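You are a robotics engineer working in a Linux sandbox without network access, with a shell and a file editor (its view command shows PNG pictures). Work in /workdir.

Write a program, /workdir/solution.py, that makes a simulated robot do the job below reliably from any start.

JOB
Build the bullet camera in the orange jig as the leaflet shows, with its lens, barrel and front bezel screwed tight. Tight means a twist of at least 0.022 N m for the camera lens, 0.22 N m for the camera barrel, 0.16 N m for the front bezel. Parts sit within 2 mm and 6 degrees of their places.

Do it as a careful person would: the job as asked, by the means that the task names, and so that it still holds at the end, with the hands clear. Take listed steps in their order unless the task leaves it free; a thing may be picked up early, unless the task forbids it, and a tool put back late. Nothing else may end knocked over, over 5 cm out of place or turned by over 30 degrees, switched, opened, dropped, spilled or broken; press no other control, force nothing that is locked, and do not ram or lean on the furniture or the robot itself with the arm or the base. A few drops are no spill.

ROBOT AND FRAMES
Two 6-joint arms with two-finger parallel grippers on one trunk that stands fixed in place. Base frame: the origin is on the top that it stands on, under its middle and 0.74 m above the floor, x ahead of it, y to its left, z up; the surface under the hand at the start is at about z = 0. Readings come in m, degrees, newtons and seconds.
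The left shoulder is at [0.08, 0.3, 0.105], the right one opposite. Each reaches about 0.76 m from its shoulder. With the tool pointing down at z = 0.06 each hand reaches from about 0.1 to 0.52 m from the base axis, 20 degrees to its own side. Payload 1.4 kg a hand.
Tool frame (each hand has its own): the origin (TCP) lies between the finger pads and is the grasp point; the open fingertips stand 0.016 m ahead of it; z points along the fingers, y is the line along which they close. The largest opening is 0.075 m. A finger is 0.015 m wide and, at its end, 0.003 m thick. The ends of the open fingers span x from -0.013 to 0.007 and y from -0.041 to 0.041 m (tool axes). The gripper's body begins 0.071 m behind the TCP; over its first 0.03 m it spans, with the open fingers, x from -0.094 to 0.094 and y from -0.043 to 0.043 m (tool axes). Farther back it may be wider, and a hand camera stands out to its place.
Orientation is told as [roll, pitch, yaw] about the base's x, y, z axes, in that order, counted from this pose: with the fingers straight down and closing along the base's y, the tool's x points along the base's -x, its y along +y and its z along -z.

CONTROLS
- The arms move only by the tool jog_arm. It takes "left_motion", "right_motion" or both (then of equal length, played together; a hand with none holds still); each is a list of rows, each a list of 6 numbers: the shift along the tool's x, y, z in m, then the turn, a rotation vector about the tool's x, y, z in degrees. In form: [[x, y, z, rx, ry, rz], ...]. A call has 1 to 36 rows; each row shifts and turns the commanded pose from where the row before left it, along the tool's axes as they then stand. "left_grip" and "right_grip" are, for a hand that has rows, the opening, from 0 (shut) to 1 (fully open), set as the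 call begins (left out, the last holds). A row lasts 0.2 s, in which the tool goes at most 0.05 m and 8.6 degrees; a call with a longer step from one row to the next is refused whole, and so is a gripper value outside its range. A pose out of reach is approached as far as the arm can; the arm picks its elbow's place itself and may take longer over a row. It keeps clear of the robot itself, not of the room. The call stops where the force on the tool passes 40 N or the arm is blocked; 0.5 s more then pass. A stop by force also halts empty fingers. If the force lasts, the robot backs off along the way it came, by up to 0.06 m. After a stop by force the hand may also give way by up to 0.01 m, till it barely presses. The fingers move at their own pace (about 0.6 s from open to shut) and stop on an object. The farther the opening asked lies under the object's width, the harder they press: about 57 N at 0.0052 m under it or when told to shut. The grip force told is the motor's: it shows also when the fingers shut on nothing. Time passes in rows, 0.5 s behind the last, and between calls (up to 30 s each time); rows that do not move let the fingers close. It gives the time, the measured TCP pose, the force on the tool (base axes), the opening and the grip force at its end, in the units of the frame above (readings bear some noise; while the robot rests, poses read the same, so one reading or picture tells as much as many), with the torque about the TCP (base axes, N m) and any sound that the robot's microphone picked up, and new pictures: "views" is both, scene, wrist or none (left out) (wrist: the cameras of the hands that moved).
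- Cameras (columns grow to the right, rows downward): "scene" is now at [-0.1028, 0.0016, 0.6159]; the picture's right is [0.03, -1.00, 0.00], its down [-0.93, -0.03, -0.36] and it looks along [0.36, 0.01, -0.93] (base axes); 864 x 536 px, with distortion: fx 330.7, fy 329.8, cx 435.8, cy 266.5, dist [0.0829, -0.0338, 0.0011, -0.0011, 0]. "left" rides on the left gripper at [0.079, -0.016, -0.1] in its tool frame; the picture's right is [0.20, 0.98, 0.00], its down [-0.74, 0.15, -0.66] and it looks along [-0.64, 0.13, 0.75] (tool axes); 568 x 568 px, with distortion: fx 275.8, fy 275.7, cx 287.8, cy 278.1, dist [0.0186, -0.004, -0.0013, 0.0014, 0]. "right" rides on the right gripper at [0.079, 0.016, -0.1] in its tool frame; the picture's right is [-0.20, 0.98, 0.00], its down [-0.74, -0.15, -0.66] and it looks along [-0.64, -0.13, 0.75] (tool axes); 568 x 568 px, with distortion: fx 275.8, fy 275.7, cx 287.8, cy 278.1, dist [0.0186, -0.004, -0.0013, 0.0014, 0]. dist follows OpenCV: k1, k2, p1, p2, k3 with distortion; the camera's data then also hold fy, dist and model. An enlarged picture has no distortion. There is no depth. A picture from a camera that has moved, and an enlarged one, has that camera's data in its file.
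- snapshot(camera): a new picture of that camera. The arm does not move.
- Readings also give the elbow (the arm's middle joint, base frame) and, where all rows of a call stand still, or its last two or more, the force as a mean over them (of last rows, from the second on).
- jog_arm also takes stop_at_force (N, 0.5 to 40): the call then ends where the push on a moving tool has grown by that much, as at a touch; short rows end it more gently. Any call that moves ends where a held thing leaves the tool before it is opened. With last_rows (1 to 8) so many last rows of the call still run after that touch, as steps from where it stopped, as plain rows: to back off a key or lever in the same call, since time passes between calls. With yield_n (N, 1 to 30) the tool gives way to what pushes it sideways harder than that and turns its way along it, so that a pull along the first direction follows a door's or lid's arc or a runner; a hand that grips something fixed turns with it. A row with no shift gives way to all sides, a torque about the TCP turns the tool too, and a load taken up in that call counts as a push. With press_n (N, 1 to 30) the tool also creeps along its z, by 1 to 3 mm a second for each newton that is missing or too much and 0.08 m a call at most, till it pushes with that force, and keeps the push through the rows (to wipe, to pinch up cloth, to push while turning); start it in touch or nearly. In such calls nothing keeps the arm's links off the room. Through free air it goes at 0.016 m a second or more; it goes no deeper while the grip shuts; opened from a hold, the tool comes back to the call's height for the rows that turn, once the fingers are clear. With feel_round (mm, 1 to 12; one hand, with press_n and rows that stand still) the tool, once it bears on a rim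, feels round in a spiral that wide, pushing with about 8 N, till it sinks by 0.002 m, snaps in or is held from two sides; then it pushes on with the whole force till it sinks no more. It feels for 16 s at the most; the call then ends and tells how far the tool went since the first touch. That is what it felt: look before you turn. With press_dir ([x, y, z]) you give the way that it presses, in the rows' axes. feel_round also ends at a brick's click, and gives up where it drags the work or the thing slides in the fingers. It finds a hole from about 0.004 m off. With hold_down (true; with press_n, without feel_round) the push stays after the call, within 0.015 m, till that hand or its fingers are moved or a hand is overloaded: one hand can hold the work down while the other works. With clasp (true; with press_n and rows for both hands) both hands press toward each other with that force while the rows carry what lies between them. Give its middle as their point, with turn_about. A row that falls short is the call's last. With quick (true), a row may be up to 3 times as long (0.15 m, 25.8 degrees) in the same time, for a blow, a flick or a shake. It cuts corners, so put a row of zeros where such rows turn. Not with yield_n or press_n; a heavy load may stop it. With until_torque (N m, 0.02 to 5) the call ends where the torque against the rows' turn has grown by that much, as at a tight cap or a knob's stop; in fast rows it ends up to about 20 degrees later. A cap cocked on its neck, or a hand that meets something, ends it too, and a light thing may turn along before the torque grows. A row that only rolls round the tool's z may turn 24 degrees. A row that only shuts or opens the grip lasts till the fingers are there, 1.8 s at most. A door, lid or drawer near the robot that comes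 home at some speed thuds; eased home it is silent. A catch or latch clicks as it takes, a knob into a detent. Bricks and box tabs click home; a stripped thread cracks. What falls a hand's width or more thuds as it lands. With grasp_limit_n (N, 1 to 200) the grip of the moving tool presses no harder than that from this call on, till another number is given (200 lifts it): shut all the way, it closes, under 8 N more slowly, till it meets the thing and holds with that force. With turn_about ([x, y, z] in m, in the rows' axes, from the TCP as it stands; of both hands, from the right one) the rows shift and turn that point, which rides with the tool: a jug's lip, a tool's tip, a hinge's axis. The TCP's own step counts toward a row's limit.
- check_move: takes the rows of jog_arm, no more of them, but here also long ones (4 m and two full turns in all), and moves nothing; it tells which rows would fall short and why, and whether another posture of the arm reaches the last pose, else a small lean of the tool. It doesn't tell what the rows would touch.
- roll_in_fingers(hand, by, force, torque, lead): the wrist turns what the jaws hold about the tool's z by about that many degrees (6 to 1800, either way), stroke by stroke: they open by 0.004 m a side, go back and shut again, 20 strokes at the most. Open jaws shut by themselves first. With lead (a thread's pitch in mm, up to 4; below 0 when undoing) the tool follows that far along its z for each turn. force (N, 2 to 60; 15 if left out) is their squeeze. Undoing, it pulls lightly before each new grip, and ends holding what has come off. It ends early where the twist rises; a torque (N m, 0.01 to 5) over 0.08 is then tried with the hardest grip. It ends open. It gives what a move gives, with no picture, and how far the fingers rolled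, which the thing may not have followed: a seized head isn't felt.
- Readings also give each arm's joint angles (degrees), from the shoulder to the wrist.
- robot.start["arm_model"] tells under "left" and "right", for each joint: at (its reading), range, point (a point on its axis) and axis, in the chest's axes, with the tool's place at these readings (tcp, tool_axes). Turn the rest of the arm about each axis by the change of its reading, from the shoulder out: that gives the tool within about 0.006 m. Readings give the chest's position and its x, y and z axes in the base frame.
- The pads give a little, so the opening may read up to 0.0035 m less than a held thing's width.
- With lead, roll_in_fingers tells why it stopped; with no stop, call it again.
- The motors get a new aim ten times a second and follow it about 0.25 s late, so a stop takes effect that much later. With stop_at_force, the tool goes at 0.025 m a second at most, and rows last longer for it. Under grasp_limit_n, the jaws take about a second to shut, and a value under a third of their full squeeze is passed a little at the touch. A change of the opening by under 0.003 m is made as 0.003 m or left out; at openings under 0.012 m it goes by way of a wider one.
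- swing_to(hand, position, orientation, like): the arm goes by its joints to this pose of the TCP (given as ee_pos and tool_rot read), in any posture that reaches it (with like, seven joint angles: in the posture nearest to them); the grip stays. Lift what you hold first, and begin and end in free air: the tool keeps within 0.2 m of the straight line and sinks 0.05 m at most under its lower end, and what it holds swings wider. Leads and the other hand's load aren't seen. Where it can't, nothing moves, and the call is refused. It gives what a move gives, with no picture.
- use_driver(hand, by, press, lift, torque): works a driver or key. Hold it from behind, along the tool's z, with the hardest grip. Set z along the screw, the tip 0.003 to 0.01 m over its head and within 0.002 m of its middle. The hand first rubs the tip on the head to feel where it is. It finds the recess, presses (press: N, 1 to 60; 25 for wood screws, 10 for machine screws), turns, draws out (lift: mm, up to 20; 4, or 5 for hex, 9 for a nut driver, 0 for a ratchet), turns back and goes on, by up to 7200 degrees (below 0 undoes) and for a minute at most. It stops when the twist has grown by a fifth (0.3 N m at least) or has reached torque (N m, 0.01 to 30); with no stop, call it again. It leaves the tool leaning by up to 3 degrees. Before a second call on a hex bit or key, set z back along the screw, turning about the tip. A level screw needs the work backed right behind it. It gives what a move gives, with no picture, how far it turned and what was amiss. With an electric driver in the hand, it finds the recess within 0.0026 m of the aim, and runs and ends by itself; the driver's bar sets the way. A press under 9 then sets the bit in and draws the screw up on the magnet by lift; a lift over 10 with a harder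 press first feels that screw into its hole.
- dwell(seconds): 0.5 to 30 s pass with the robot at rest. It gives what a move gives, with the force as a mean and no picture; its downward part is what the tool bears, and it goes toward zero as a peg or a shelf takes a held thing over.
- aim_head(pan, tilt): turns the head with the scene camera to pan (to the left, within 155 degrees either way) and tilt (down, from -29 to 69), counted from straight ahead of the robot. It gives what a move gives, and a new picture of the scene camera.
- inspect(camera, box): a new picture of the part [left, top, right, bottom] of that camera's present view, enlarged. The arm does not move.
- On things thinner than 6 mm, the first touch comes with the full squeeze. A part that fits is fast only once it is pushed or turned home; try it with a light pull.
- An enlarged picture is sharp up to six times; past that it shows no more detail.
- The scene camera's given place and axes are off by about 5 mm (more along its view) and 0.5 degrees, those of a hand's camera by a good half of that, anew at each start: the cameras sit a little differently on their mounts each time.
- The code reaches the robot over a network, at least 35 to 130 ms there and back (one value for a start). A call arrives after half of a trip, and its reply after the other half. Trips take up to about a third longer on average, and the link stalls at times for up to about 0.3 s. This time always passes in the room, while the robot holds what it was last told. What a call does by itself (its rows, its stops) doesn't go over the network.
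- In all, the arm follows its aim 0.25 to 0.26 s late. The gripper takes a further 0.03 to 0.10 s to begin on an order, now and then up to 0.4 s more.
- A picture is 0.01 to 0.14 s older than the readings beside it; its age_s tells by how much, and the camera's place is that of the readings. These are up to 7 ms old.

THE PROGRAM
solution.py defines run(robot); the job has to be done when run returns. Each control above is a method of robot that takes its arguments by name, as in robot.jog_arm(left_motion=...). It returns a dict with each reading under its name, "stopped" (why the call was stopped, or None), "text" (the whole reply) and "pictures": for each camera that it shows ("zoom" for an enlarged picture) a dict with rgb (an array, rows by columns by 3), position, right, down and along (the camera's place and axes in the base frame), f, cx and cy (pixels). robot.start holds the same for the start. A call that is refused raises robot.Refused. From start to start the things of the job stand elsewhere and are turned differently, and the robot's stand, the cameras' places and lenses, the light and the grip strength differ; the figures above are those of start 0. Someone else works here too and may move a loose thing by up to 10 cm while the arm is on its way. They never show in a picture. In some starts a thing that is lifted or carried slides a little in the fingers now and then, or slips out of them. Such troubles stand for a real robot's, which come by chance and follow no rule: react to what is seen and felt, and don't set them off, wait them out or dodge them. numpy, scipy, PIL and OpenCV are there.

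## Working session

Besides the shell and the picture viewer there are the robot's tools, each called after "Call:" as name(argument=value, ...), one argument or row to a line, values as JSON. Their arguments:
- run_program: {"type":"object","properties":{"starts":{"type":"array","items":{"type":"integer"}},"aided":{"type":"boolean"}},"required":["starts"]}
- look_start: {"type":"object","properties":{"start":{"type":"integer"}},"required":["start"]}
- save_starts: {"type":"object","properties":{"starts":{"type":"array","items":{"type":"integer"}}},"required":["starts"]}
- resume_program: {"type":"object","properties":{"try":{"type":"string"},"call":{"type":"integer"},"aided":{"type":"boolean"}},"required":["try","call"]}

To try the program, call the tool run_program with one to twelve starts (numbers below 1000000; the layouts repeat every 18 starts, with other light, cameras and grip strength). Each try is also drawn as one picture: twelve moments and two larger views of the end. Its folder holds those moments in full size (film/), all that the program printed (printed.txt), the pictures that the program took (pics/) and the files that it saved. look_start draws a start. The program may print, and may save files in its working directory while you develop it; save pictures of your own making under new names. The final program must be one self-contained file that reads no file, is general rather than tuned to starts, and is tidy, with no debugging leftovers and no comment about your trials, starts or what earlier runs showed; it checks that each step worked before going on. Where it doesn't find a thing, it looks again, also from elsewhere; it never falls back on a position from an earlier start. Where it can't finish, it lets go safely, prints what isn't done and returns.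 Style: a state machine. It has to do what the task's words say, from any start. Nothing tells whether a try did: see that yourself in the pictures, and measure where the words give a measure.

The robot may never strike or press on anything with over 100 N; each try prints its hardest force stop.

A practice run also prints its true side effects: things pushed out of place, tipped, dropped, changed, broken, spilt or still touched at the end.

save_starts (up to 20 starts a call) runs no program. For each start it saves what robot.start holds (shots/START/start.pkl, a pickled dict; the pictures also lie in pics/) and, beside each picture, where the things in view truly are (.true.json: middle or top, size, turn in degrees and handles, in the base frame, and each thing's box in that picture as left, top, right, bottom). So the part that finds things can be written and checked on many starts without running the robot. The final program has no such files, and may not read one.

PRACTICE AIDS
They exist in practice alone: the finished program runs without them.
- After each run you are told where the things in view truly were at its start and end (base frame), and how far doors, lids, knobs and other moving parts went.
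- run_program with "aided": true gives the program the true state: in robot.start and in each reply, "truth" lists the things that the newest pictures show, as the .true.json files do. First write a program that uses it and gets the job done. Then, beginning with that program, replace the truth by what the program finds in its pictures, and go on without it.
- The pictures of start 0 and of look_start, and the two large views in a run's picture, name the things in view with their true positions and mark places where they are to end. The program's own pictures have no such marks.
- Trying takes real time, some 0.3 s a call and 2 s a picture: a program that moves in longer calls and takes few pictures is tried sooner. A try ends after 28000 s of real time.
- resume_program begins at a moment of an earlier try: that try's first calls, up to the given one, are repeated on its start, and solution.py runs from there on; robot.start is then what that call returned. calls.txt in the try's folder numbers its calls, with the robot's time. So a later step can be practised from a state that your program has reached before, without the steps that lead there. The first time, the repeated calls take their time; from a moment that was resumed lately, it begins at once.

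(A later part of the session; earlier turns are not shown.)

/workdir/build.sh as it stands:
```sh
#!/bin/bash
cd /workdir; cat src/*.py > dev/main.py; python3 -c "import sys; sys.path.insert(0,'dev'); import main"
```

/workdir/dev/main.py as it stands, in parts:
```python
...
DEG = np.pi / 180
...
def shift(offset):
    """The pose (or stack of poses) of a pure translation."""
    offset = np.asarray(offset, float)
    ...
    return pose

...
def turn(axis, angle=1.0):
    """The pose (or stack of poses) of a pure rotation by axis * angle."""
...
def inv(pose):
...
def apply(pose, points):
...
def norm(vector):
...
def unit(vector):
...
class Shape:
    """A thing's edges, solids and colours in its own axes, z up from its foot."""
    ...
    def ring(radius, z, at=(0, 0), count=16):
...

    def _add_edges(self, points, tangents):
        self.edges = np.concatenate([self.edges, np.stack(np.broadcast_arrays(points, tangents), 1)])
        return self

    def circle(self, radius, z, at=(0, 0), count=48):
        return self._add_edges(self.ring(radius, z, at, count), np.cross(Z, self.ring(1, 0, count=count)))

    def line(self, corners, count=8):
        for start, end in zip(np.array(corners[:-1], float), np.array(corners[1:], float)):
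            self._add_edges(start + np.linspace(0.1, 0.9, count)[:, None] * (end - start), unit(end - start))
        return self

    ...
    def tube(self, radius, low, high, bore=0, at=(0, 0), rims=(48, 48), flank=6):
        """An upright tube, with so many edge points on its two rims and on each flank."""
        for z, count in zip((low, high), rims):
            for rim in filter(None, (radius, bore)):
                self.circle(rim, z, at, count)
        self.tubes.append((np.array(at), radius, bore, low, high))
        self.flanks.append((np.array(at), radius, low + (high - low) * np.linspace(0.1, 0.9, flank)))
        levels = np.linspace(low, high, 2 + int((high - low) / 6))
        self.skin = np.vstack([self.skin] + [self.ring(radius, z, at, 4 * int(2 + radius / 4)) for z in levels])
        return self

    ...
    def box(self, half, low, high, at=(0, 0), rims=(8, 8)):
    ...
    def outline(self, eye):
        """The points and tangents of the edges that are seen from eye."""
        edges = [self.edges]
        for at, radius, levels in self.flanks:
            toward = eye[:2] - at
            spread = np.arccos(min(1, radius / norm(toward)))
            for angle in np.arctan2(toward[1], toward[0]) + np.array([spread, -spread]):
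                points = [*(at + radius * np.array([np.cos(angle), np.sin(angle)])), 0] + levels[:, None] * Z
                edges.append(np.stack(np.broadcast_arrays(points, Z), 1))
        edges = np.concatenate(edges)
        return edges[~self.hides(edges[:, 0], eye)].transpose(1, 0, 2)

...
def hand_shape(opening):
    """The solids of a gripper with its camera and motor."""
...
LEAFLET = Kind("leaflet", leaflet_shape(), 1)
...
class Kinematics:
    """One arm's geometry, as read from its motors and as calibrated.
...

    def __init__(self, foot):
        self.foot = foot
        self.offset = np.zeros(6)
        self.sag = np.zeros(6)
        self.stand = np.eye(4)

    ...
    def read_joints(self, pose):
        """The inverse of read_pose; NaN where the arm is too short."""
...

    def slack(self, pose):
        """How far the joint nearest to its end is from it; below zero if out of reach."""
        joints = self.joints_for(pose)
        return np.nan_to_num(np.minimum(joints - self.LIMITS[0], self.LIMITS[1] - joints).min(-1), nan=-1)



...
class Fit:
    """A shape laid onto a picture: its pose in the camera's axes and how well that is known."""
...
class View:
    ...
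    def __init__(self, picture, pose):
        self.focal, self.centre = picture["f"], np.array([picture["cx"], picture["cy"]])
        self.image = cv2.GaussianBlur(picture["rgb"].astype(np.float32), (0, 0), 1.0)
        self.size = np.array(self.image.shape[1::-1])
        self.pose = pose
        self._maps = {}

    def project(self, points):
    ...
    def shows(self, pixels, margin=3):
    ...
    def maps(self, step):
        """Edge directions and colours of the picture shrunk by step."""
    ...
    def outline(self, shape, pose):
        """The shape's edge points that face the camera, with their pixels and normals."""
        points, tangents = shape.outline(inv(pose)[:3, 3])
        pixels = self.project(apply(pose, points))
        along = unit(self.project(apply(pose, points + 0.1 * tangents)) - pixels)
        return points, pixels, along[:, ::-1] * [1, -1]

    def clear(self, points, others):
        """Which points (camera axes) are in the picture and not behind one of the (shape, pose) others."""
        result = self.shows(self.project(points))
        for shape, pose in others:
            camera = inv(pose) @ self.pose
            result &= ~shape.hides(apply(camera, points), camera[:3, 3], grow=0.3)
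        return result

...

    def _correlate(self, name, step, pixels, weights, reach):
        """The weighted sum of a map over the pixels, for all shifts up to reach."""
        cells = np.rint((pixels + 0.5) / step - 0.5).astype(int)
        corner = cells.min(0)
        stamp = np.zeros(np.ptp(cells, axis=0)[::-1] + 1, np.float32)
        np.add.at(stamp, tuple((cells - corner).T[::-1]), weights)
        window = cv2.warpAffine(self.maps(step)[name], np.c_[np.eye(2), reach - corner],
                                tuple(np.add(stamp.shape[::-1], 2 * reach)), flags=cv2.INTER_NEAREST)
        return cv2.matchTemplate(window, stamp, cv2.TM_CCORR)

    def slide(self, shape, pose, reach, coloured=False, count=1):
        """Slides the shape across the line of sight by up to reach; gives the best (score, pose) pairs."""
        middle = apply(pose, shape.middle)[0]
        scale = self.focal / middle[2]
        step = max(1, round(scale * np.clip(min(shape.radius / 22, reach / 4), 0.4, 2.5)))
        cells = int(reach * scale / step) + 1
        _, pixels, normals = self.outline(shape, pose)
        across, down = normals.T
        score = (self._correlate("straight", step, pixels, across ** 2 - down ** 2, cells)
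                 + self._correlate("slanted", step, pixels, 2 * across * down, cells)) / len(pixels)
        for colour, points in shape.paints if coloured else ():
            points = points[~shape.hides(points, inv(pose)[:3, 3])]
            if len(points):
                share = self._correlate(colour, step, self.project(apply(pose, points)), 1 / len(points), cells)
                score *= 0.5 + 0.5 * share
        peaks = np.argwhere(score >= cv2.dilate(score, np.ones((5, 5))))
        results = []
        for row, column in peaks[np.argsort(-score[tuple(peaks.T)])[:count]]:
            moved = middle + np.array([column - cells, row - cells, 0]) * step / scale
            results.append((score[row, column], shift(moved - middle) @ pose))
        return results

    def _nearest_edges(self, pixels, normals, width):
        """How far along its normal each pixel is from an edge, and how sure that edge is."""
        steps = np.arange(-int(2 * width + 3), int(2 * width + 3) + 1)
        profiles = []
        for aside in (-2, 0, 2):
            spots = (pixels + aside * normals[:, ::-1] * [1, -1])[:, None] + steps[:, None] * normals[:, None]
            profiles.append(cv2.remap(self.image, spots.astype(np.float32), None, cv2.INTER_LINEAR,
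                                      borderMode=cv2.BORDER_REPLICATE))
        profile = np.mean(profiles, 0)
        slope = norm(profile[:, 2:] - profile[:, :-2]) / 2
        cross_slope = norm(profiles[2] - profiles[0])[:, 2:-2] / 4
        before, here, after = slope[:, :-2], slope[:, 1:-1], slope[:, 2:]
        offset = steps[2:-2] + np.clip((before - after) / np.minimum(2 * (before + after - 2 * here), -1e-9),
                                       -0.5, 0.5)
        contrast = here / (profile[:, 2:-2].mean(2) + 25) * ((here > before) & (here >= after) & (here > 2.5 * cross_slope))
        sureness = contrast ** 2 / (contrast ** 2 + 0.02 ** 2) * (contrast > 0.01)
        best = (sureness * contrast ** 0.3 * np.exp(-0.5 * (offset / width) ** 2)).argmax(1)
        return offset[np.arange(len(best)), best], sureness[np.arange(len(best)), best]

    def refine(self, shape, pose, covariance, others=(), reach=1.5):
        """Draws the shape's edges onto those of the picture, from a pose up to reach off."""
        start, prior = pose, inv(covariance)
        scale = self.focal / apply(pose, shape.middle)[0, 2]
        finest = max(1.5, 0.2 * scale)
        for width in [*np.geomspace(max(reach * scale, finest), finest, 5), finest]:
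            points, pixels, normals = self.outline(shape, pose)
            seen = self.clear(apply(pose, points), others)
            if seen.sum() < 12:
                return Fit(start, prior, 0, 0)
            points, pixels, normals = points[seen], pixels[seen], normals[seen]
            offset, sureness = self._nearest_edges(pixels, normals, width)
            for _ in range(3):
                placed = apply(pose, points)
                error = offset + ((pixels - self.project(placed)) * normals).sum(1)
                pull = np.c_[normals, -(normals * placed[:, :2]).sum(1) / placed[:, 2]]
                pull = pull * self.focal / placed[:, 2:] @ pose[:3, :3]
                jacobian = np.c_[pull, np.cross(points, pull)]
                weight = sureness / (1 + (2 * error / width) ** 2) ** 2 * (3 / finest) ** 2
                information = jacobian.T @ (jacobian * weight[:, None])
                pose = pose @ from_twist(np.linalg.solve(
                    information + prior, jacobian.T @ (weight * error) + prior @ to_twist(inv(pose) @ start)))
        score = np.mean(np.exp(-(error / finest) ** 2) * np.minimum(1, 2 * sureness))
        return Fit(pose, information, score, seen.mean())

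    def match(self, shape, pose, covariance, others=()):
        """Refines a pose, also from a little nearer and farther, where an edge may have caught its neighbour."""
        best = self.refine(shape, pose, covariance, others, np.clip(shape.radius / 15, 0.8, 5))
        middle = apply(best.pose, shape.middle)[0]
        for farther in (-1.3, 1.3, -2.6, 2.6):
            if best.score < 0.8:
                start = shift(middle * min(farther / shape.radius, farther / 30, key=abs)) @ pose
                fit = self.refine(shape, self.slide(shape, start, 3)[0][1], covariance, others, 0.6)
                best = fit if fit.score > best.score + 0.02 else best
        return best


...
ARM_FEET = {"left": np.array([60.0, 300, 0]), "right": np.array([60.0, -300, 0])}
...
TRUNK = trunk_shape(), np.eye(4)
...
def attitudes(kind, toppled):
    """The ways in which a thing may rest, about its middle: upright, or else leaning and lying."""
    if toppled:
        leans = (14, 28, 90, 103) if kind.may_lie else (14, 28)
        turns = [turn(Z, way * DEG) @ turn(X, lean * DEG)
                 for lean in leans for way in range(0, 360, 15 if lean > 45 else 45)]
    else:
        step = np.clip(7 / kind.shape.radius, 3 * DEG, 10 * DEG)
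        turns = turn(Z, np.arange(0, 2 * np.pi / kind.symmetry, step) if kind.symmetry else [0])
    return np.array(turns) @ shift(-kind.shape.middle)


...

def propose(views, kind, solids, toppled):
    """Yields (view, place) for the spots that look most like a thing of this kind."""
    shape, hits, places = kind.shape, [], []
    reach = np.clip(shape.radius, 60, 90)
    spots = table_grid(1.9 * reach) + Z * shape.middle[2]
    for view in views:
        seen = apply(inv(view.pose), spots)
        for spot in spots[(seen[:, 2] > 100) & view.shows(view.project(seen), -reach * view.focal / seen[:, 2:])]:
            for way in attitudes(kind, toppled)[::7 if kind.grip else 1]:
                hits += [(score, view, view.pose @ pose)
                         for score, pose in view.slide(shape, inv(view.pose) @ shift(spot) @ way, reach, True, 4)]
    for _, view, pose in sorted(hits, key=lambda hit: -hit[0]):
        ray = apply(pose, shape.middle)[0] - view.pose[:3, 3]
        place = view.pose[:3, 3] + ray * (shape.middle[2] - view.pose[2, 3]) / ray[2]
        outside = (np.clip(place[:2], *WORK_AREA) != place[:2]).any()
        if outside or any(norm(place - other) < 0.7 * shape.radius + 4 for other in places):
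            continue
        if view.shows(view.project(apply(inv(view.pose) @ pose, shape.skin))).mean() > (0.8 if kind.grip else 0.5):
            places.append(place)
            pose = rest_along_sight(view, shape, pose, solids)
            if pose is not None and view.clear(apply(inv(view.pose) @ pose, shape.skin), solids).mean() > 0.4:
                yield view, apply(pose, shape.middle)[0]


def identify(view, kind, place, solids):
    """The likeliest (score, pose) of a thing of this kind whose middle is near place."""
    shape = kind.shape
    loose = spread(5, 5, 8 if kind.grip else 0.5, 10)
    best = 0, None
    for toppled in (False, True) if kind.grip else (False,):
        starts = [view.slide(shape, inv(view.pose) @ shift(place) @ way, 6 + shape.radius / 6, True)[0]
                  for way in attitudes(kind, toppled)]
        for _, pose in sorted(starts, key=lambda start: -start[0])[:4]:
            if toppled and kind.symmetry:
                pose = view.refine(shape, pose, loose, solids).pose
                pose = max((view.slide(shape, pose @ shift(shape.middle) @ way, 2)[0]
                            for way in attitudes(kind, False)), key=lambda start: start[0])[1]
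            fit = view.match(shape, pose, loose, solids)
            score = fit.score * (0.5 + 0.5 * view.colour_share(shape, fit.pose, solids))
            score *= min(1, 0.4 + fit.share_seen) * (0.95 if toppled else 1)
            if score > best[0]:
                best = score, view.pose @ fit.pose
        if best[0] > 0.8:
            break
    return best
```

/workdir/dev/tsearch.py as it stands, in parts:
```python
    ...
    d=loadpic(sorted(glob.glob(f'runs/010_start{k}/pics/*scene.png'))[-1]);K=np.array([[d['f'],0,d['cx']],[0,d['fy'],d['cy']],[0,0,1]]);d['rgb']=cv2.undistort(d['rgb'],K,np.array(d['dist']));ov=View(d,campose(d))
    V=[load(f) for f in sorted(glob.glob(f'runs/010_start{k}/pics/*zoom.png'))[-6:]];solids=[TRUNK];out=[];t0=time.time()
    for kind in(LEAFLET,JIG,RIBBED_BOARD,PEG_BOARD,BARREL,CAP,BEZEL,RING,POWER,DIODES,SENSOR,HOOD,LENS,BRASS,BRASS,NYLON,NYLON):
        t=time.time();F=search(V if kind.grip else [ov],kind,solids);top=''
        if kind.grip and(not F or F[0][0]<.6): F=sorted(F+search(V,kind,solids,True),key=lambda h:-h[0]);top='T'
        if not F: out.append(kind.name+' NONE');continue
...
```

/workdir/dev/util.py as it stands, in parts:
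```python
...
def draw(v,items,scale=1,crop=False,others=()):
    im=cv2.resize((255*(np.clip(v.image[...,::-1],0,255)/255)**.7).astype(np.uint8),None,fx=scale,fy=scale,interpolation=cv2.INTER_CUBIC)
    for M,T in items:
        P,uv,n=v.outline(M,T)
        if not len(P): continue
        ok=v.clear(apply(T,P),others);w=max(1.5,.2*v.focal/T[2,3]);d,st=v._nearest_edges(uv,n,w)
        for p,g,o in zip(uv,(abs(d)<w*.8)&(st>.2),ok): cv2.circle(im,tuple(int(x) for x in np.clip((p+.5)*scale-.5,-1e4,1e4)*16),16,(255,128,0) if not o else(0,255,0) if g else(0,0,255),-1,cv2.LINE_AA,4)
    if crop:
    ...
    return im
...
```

View /tmp/m.png

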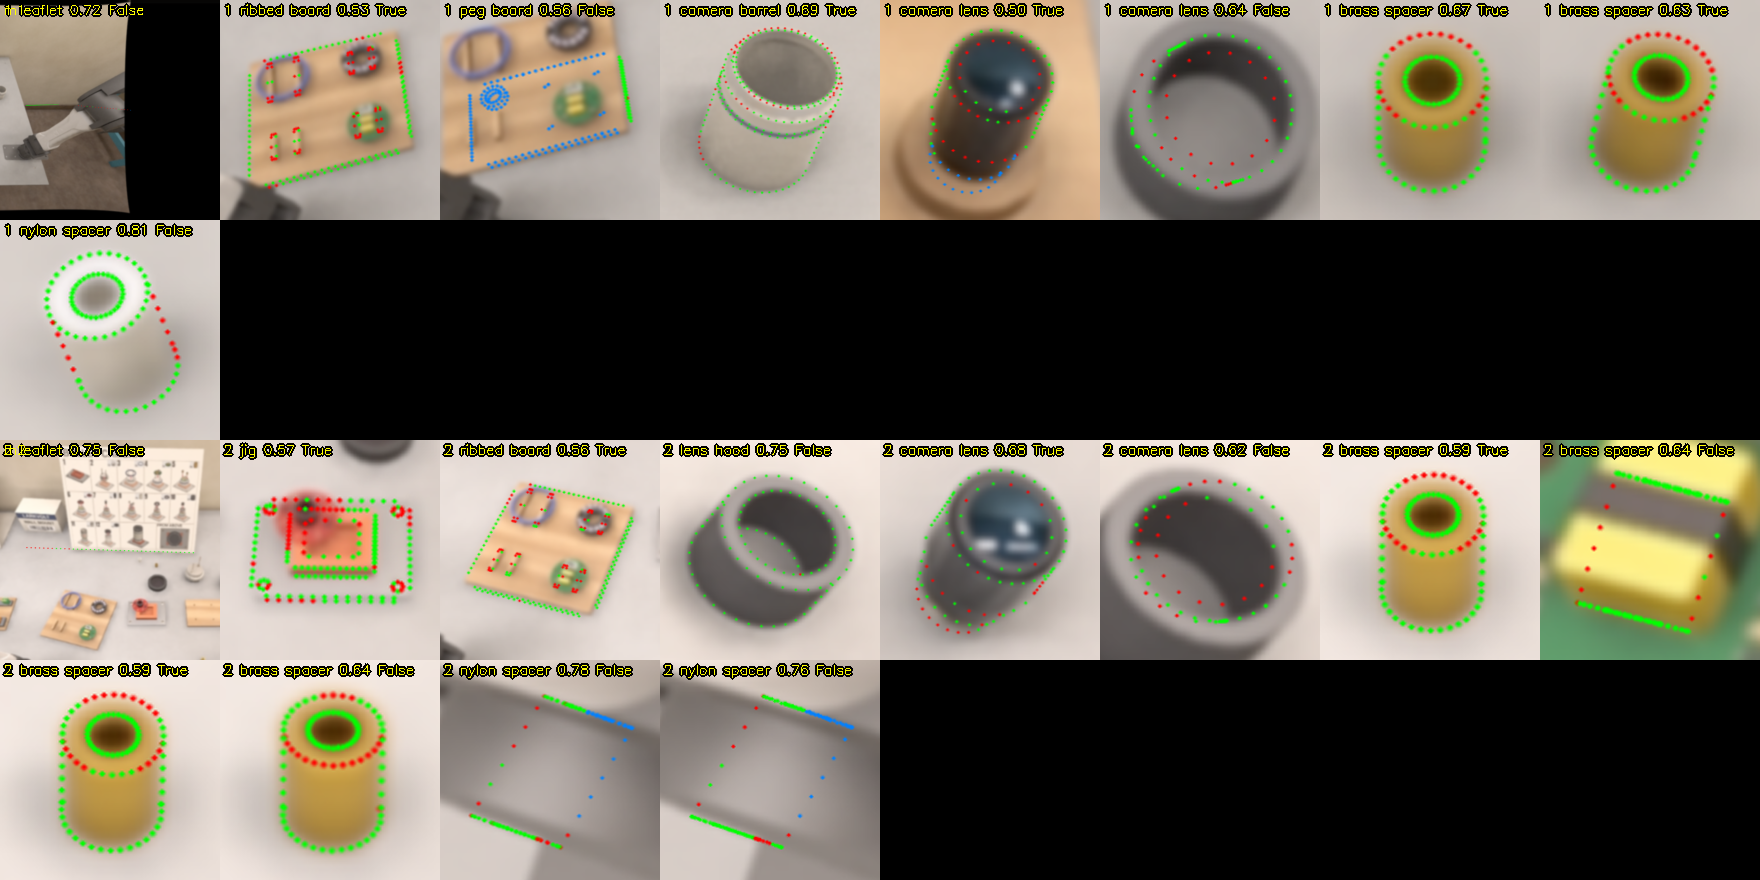

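```bash
cd /workdir && export OMP_NUM_THREADS=1 OPENBLAS_NUM_THREADS=1; rm -f /tmp/m.png; cat > rep.py <<'E'
import glob
def rep(a,b,cnt=1):
    fs=[f for f in glob.glob('/workdir/src/*.py') if a in open(f).read()]
    assert len(fs)==1,('files',fs,a[:70])
    s=open(fs[0]).read();assert cnt==0 or s.count(a)==cnt,('count',s.count(a),a[:70])
    open(fs[0],'w').write(s.replace(a,b))
def cut(a,z,b):
    """replace from the start of a up to (not including) z"""
    fs=[f for f in glob.glob('/workdir/src/*.py') if a in open(f).read()]
    assert len(fs)==1,('files',fs,a[:70])
    s=open(fs[0]).read();assert s.count(a)==1,('count',a[:70]);i=s.index(a);j=len(s) if z is None else s.index(z,i+len(a))
    open(fs[0],'w').write(s[:i]+b+s[j:])
E
python3 - <<'E'
from rep import *
rep("""        return self._add_edges(self.ring(radius, z, at, count), np.cross(Z, self.ring(1, 0, count=count)))""",
"""        stretch = 2 * np.pi * radius / max(count, 1)
        return self._add_edges(self.ring(radius, z, at, count), np.cross(Z, self.ring(stretch, 0, count=count)))""")
rep("""            self._add_edges(start + np.linspace(0.1, 0.9, count)[:, None] * (end - start), unit(end - start))""",
"""            self._add_edges(start + np.linspace(0.1, 0.9, count)[:, None] * (end - start),
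                            (end - start) / max(count, 1))""")
rep("""        self.flanks.append((np.array(at), radius, low + (high - low) * np.linspace(0.1, 0.9, flank)))""",
"""        if flank:
            levels = low + (high - low) * np.linspace(0.1, 0.9, flank)
            self.flanks.append((np.array(at), radius, levels, Z * (high - low) / flank))""")
rep("for at, radius, levels in self.flanks","for at, radius, levels, stretch in self.flanks")
rep("np.broadcast_arrays(points, Z), 1))","np.broadcast_arrays(points, stretch), 1))")
rep("The points and tangents of the edges that are seen from eye.","The edge points that are seen from eye, and the stretch of edge that each stands for.")
rep("def _add_edges(self, points, tangents)","def _add_edges(self, points, stretches)");rep("np.broadcast_arrays(points, tangents)","np.broadcast_arrays(points, stretches)")
cut('''        """The shape's edge points that face the camera''',"    def clear",'''        """The shape's edge points that face the camera, with their pixels, normals and weights."""
        points, stretches = shape.outline(inv(pose)[:3, 3])
        pixels = self.project(apply(pose, points))
        along = self.project(apply(pose, points + 0.1 * stretches)) - pixels
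        return points, pixels, unit(along)[:, ::-1] * [1, -1], norm(along) / norm(along).sum()

''')
cut("        _, pixels, normals = self.outline(shape, pose)","        for colour, points in shape.paints if",'''        _, pixels, normals, lengths = self.outline(shape, pose)
        across, down = normals.T
        score = (self._correlate("straight", step, pixels, (across ** 2 - down ** 2) * lengths, cells)
                 + self._correlate("slanted", step, pixels, 2 * across * down * lengths, cells))
''')
rep("            points, pixels, normals = self.outline(shape, pose)","            points, pixels, normals, lengths = self.outline(shape, pose)")
rep("""        score = np.mean(np.exp(-(error / finest) ** 2) * np.minimum(1, 2 * sureness))
        return Fit(pose, information, score, seen.mean())""","""        score = np.average(np.exp(-(error / finest) ** 2) * np.minimum(1, 2 * sureness), weights=lengths[seen])
        return Fit(pose, information, score, lengths[seen].sum())""")
rep("""        self.size = np.array""","""        self.muted = 0.6 * self.image + 0.4 * self.image.mean(2, keepdims=True)
        self.size = np.array""")
rep("profiles.append(cv2.remap(self.image,","profiles.append(cv2.remap(self.muted,")
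rep("(here > 2.5 * cross_slope)","(here > 2 * cross_slope)")
rep("""    def _correlate(""",'''    def colour_area(self, colour, place, reach):
        """How many square mm of this colour lie within reach of a place (camera axes)."""
        scale = self.focal / place[2] / 2
        left, top, right, bottom = np.maximum(0, np.add.outer([-reach * scale, reach * scale],
                                                              self.project(place) / 2).ravel()).astype(int)
        return self.maps(2)[colour][top:bottom, left:right].sum() / scale ** 2

    def _correlate(''')
cut("    for view in views:\n        seen","    for _, view, pose in sorted",'''    ways = attitudes(kind, False)[::7 if kind.grip else 2]
    if thorough and kind.grip:
        ways = np.concatenate([ways, attitudes(kind, True)[::5]])
    for view in views:
        for spot, seen in zip(spots, apply(inv(view.pose), spots)):
            if seen[2] < 100 or not view.shows(view.project(seen), -reach * view.focal / seen[2]):
                continue
            if thorough or all(view.colour_area(colour, seen, reach + 20) > 0.1 * shape.radius ** 2
                               for colour, _ in shape.paints):
                hits += [(score, view, view.pose @ pose) for way in inv(view.pose) @ shift(spot) @ ways
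                         for score, pose in view.slide(shape, way, reach, True, 4)]
''')
rep("def propose(views, kind, solids, toppled)","def propose(views, kind, solids, thorough)")
rep("""    else:
        step = np.clip(7""","""    elif kind is LEAFLET:
        turns = turn(Z, np.arange(-120, -60, 1.5) * DEG)
    else:
        step = np.clip(7""")
rep("score *= min(1, 0.4 + fit.share_seen) * (0.95 if toppled else 1)","score *= min(1, 0.1 + 1.3 * fit.share_seen) * (0.93 if toppled else 1)")
rep("        if best[0] > 0.8:\n            break","        if best[0] > 0.7:\n            break")
rep("            if best.score < 0.8:\n","            if 0.3 < best.score < 0.8:\n")
rep("""    def slack(self""",'''    def links(self, joints):
        """The arm's links as (shape, pose) solids."""
        frames = self.stand @ self.frames(joints + self.offset)
        return [(shape, frames[..., index, :, :]) for index, shape in self.LINKS.items()]

    def slack(self''')
rep("""
    def __init__(self, foot):""","""    LINKS = {1: Shape().box((36, 50), -35, 300, rims=(0, 0)),
             2: Shape().box((40, 36), -30, 275, (-50, 0), (0, 0)),
             3: Shape().tube(36, -30, 45, rims=(0, 0)).box((66, 31), 45, 105, (-33, 0), (0, 0))}

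    def __init__(self, foot):""")
s=open('dev/util.py').read().replace("P,uv,n=v.outline","P,uv,n,_=v.outline");open('dev/util.py','w').write(s)
s=open('dev/tsearch.py').read().replace("e<22","e<30").replace(";solids=[TRUNK];",";solids=[TRUNK]+[l for h,g in(('left',1),('right',-1)) for K in[Kinematics(ARM_FEET[h])] for T in [shift([120,540*g,150])@turn(Z,75*g*DEG)@turn(Y,np.pi)] for l in K.links(K.read_joints(T))+[(hand_shape(45),T)]];").replace("F[0][0]<.6","F[0][0]<.5")
open('dev/tsearch.py','w').write(s)
E
./build.sh; (python3 dev/tsearch.py 0 1 2 3 4 5 6 7 8 & python3 dev/tsearch.py 9 10 11 12 13 14 15 16 17; wait) > /tmp/o.txt; cat /tmp/o.txt
```

```text
Still running in the background as job /tmp/bash_jobs.1000/84f82d972268 (pid 2493).
```

```bash
cd /workdir && cat /tmp/o.txt; kill -- -$(cat /tmp/bash_jobs.1000/84f82d972268/pid); export OMP_NUM_THREADS=1 OPENBLAS_NUM_THREADS=1; python3 -m cProfile -s cumtime dev/tsearch.py 7 | head -30 | cut -c1-250
```

```text
0 103s lea 91/59 jig 79/33 rib 51/35 peg 76/58 bar 71/61 tai 77/24 fro 93/38 sea 78/21 pow 80/35 dio 78/35 senT 48/29 t13 len 74/66 len 0/58 !!! t23 bra 79/30 bra 74/30 nyl 78/54 nyl 75/54
9 105s lea 91/59 jig 84/28 rib 62/36 peg 82/53 bar 71/38 tai 76/27 fro 93/26 seaT 0/31 !!! t46 powT 0/34 !!! dio 77/32 sen 82/21 len 94/43 len 56/52 bra 66/39 bra 59/39 nyl 78/53 nyl 77/60
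1 100s lea 84/47 jig 81/44 rib 58/43 peg 74/49 bar 71/37 tai 76/44 fro 92/22 seaT 0/25 !!! t19 powT 0/38 !!! dio 68/31 sen 79/15 len 91/38 len 47/58 !!! t15 bra 64/39 bra 60/39 nyl 77/40 nyl 72/40
10 116s lea 94/57 jig 83/40 rib 61/37 peg 78/58 bar 76/46 tai 80/26 fro 92/17 seaT 0/35 !!! t44 powT 0/36 !!! t53 dioT 0/32 !!! t32 sen 80/26 len 91/43 len 57/61 !!! t28 bra 77/45 bra 78/45 nyl 81/45 nyl 79/75
11 74s lea 90/62 jig 80/28 rib 60/39 peg 78/58 bar 71/47 tai 77/24 fro 93/30 sea 78/22 pow 73/32 dio 77/34 sen 85/11 len 88/36 len 45/60 !!! t33 bra 65/37 bra 61/37 t5 nyl 79/36 nyl 78/36
2 98s lea 90/58 jig 61/36 rib 63/35 peg 82/61 bar 74/41 tai 77/26 fro 94/29 seaT 0/25 !!! t30 powT 0/27 !!! t33 dio 74/29 senT 0/33 !!! t18 len 74/40 len 66/56 bra 57/59 !!! bra 57/51 nyl 71/57 nyl 0/57 !!! t102
12 83s lea 82/70 jig 79/31 rib 60/30 peg 78/57 bar 71/41 tai 79/32 fro 66/27 seaT 0/26 !!! t54 powT 0/34 !!! t42 dio 73/28 sen 78/15 len 91/38 len 49/60 !!! t38 bra 45/66 !!! bra 62/40 t6 nyl 81/50 nyl 77/70
3 77s lea 91/61 jig 81/23 rib 63/32 peg 71/58 bar 68/38 tai 75/37 fro 88/39 sea 66/22 pow 78/34 dio 80/33 sen 64/38 t19 len 92/58 len 43/58 !!! t26 bra 62/43 bra 61/43 nyl 81/60 nyl 77/70
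4 124s lea 83/55 jig 75/30 rib 64/30 peg 73/64 bar 74/49 tai 80/34 fro 92/36 seaT 0/32 !!! t45 powT 0/32 !!! t31 dio 76/29 sen 77/42 t8 len 96/46 len 52/51 bra 73/46 bra 69/46 nyl 84/38 nyl 80/69
13 129s lea 88/54 jig 78/39 rib 64/29 peg 78/61 bar 69/57 tai 83/31 fro 94/30 seaT 0/34 !!! t19 powT 0/34 !!! t46 dio 66/31 sen 81/30 len 85/38 len 0/53 !!! t34 bra 72/44 t7 bra 70/44 nyl 86/71 nyl 85/71
7 140s lea 87/51 jig 78/35 rib 61/33 peg 78/58 bar 73/41 tai 69/43 fro 92/25 seaT 0/27 !!! t48 powT 0/32 !!! dio 82/36 sen 82/30 len 69/41 len 0/55 !!! t31 bra 77/40 bra 65/40 nyl 74/74 nyl 68/74 !!! t23
         28366048 function calls (28349485 primitive calls) in 142.247 seconds

   Ordered by: cumulative time

   ncalls  tottime  percall  cumtime  percall filename:lineno(function)
    381/1    0.009    0.000  142.250  142.250 {built-in method builtins.exec}
        1    0.007    0.007  142.250  142.250 tsearch.py:1(<module>)
       19    0.020    0.001  140.046    7.371 tsearch.py:4(search)
       76    0.080    0.001   99.915    1.315 main.py:713(identify)
     1417    2.569    0.002   73.909    0.052 main.py:585(refine)
      400    0.037    0.000   73.431    0.184 main.py:610(match)
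    14219    2.906    0.000   61.695    0.004 main.py:544(slide)
   170565   31.163    0.000   49.331    0.000 main.py:192(hides)
     8152    1.219    0.000   44.128    0.005 main.py:510(clear)
       95    0.224    0.002   40.111    0.422 main.py:684(propose)
    38948    1.845    0.000   37.006    0.001 main.py:534(_correlate)
    38948   25.448    0.001   25.448    0.001 {matchTemplate}
    21888    0.866    0.000   20.888    0.001 main.py:503(outline)
  2591370   18.566    0.000   18.566    0.000 {method 'reduce' of 'numpy.ufunc' objects}
    21888    2.953    0.000   16.189    0.001 main.py:180(outline)
     7494    3.177    0.000    7.376    0.001 main.py:566(_nearest_edges)
   202534    0.416    0.000    7.192    0.000 main.py:54(inv)
   733593    0.580    0.000    6.823    0.000 {method 'min' of 'numpy.ndarray' objects}
   202534    3.355    0.000    6.730    0.000 _linalg.py:557(inv)
   733625    0.342    0.000    6.243    0.000 _methods.py:45(_amin)
   681461    0.491    0.000    6.231    0.000 {method 'max' of 'numpy.ndarray' objects}
18476/16572    0.023    0.000    5.808    0.000 {built-in method builtins.max}
     1976    0.023    0.000    5.784    0.003 main.py:724(<genexpr>)
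   681493    0.291    0.000    5.741    0.000 _methods.py:41(_amax)
```

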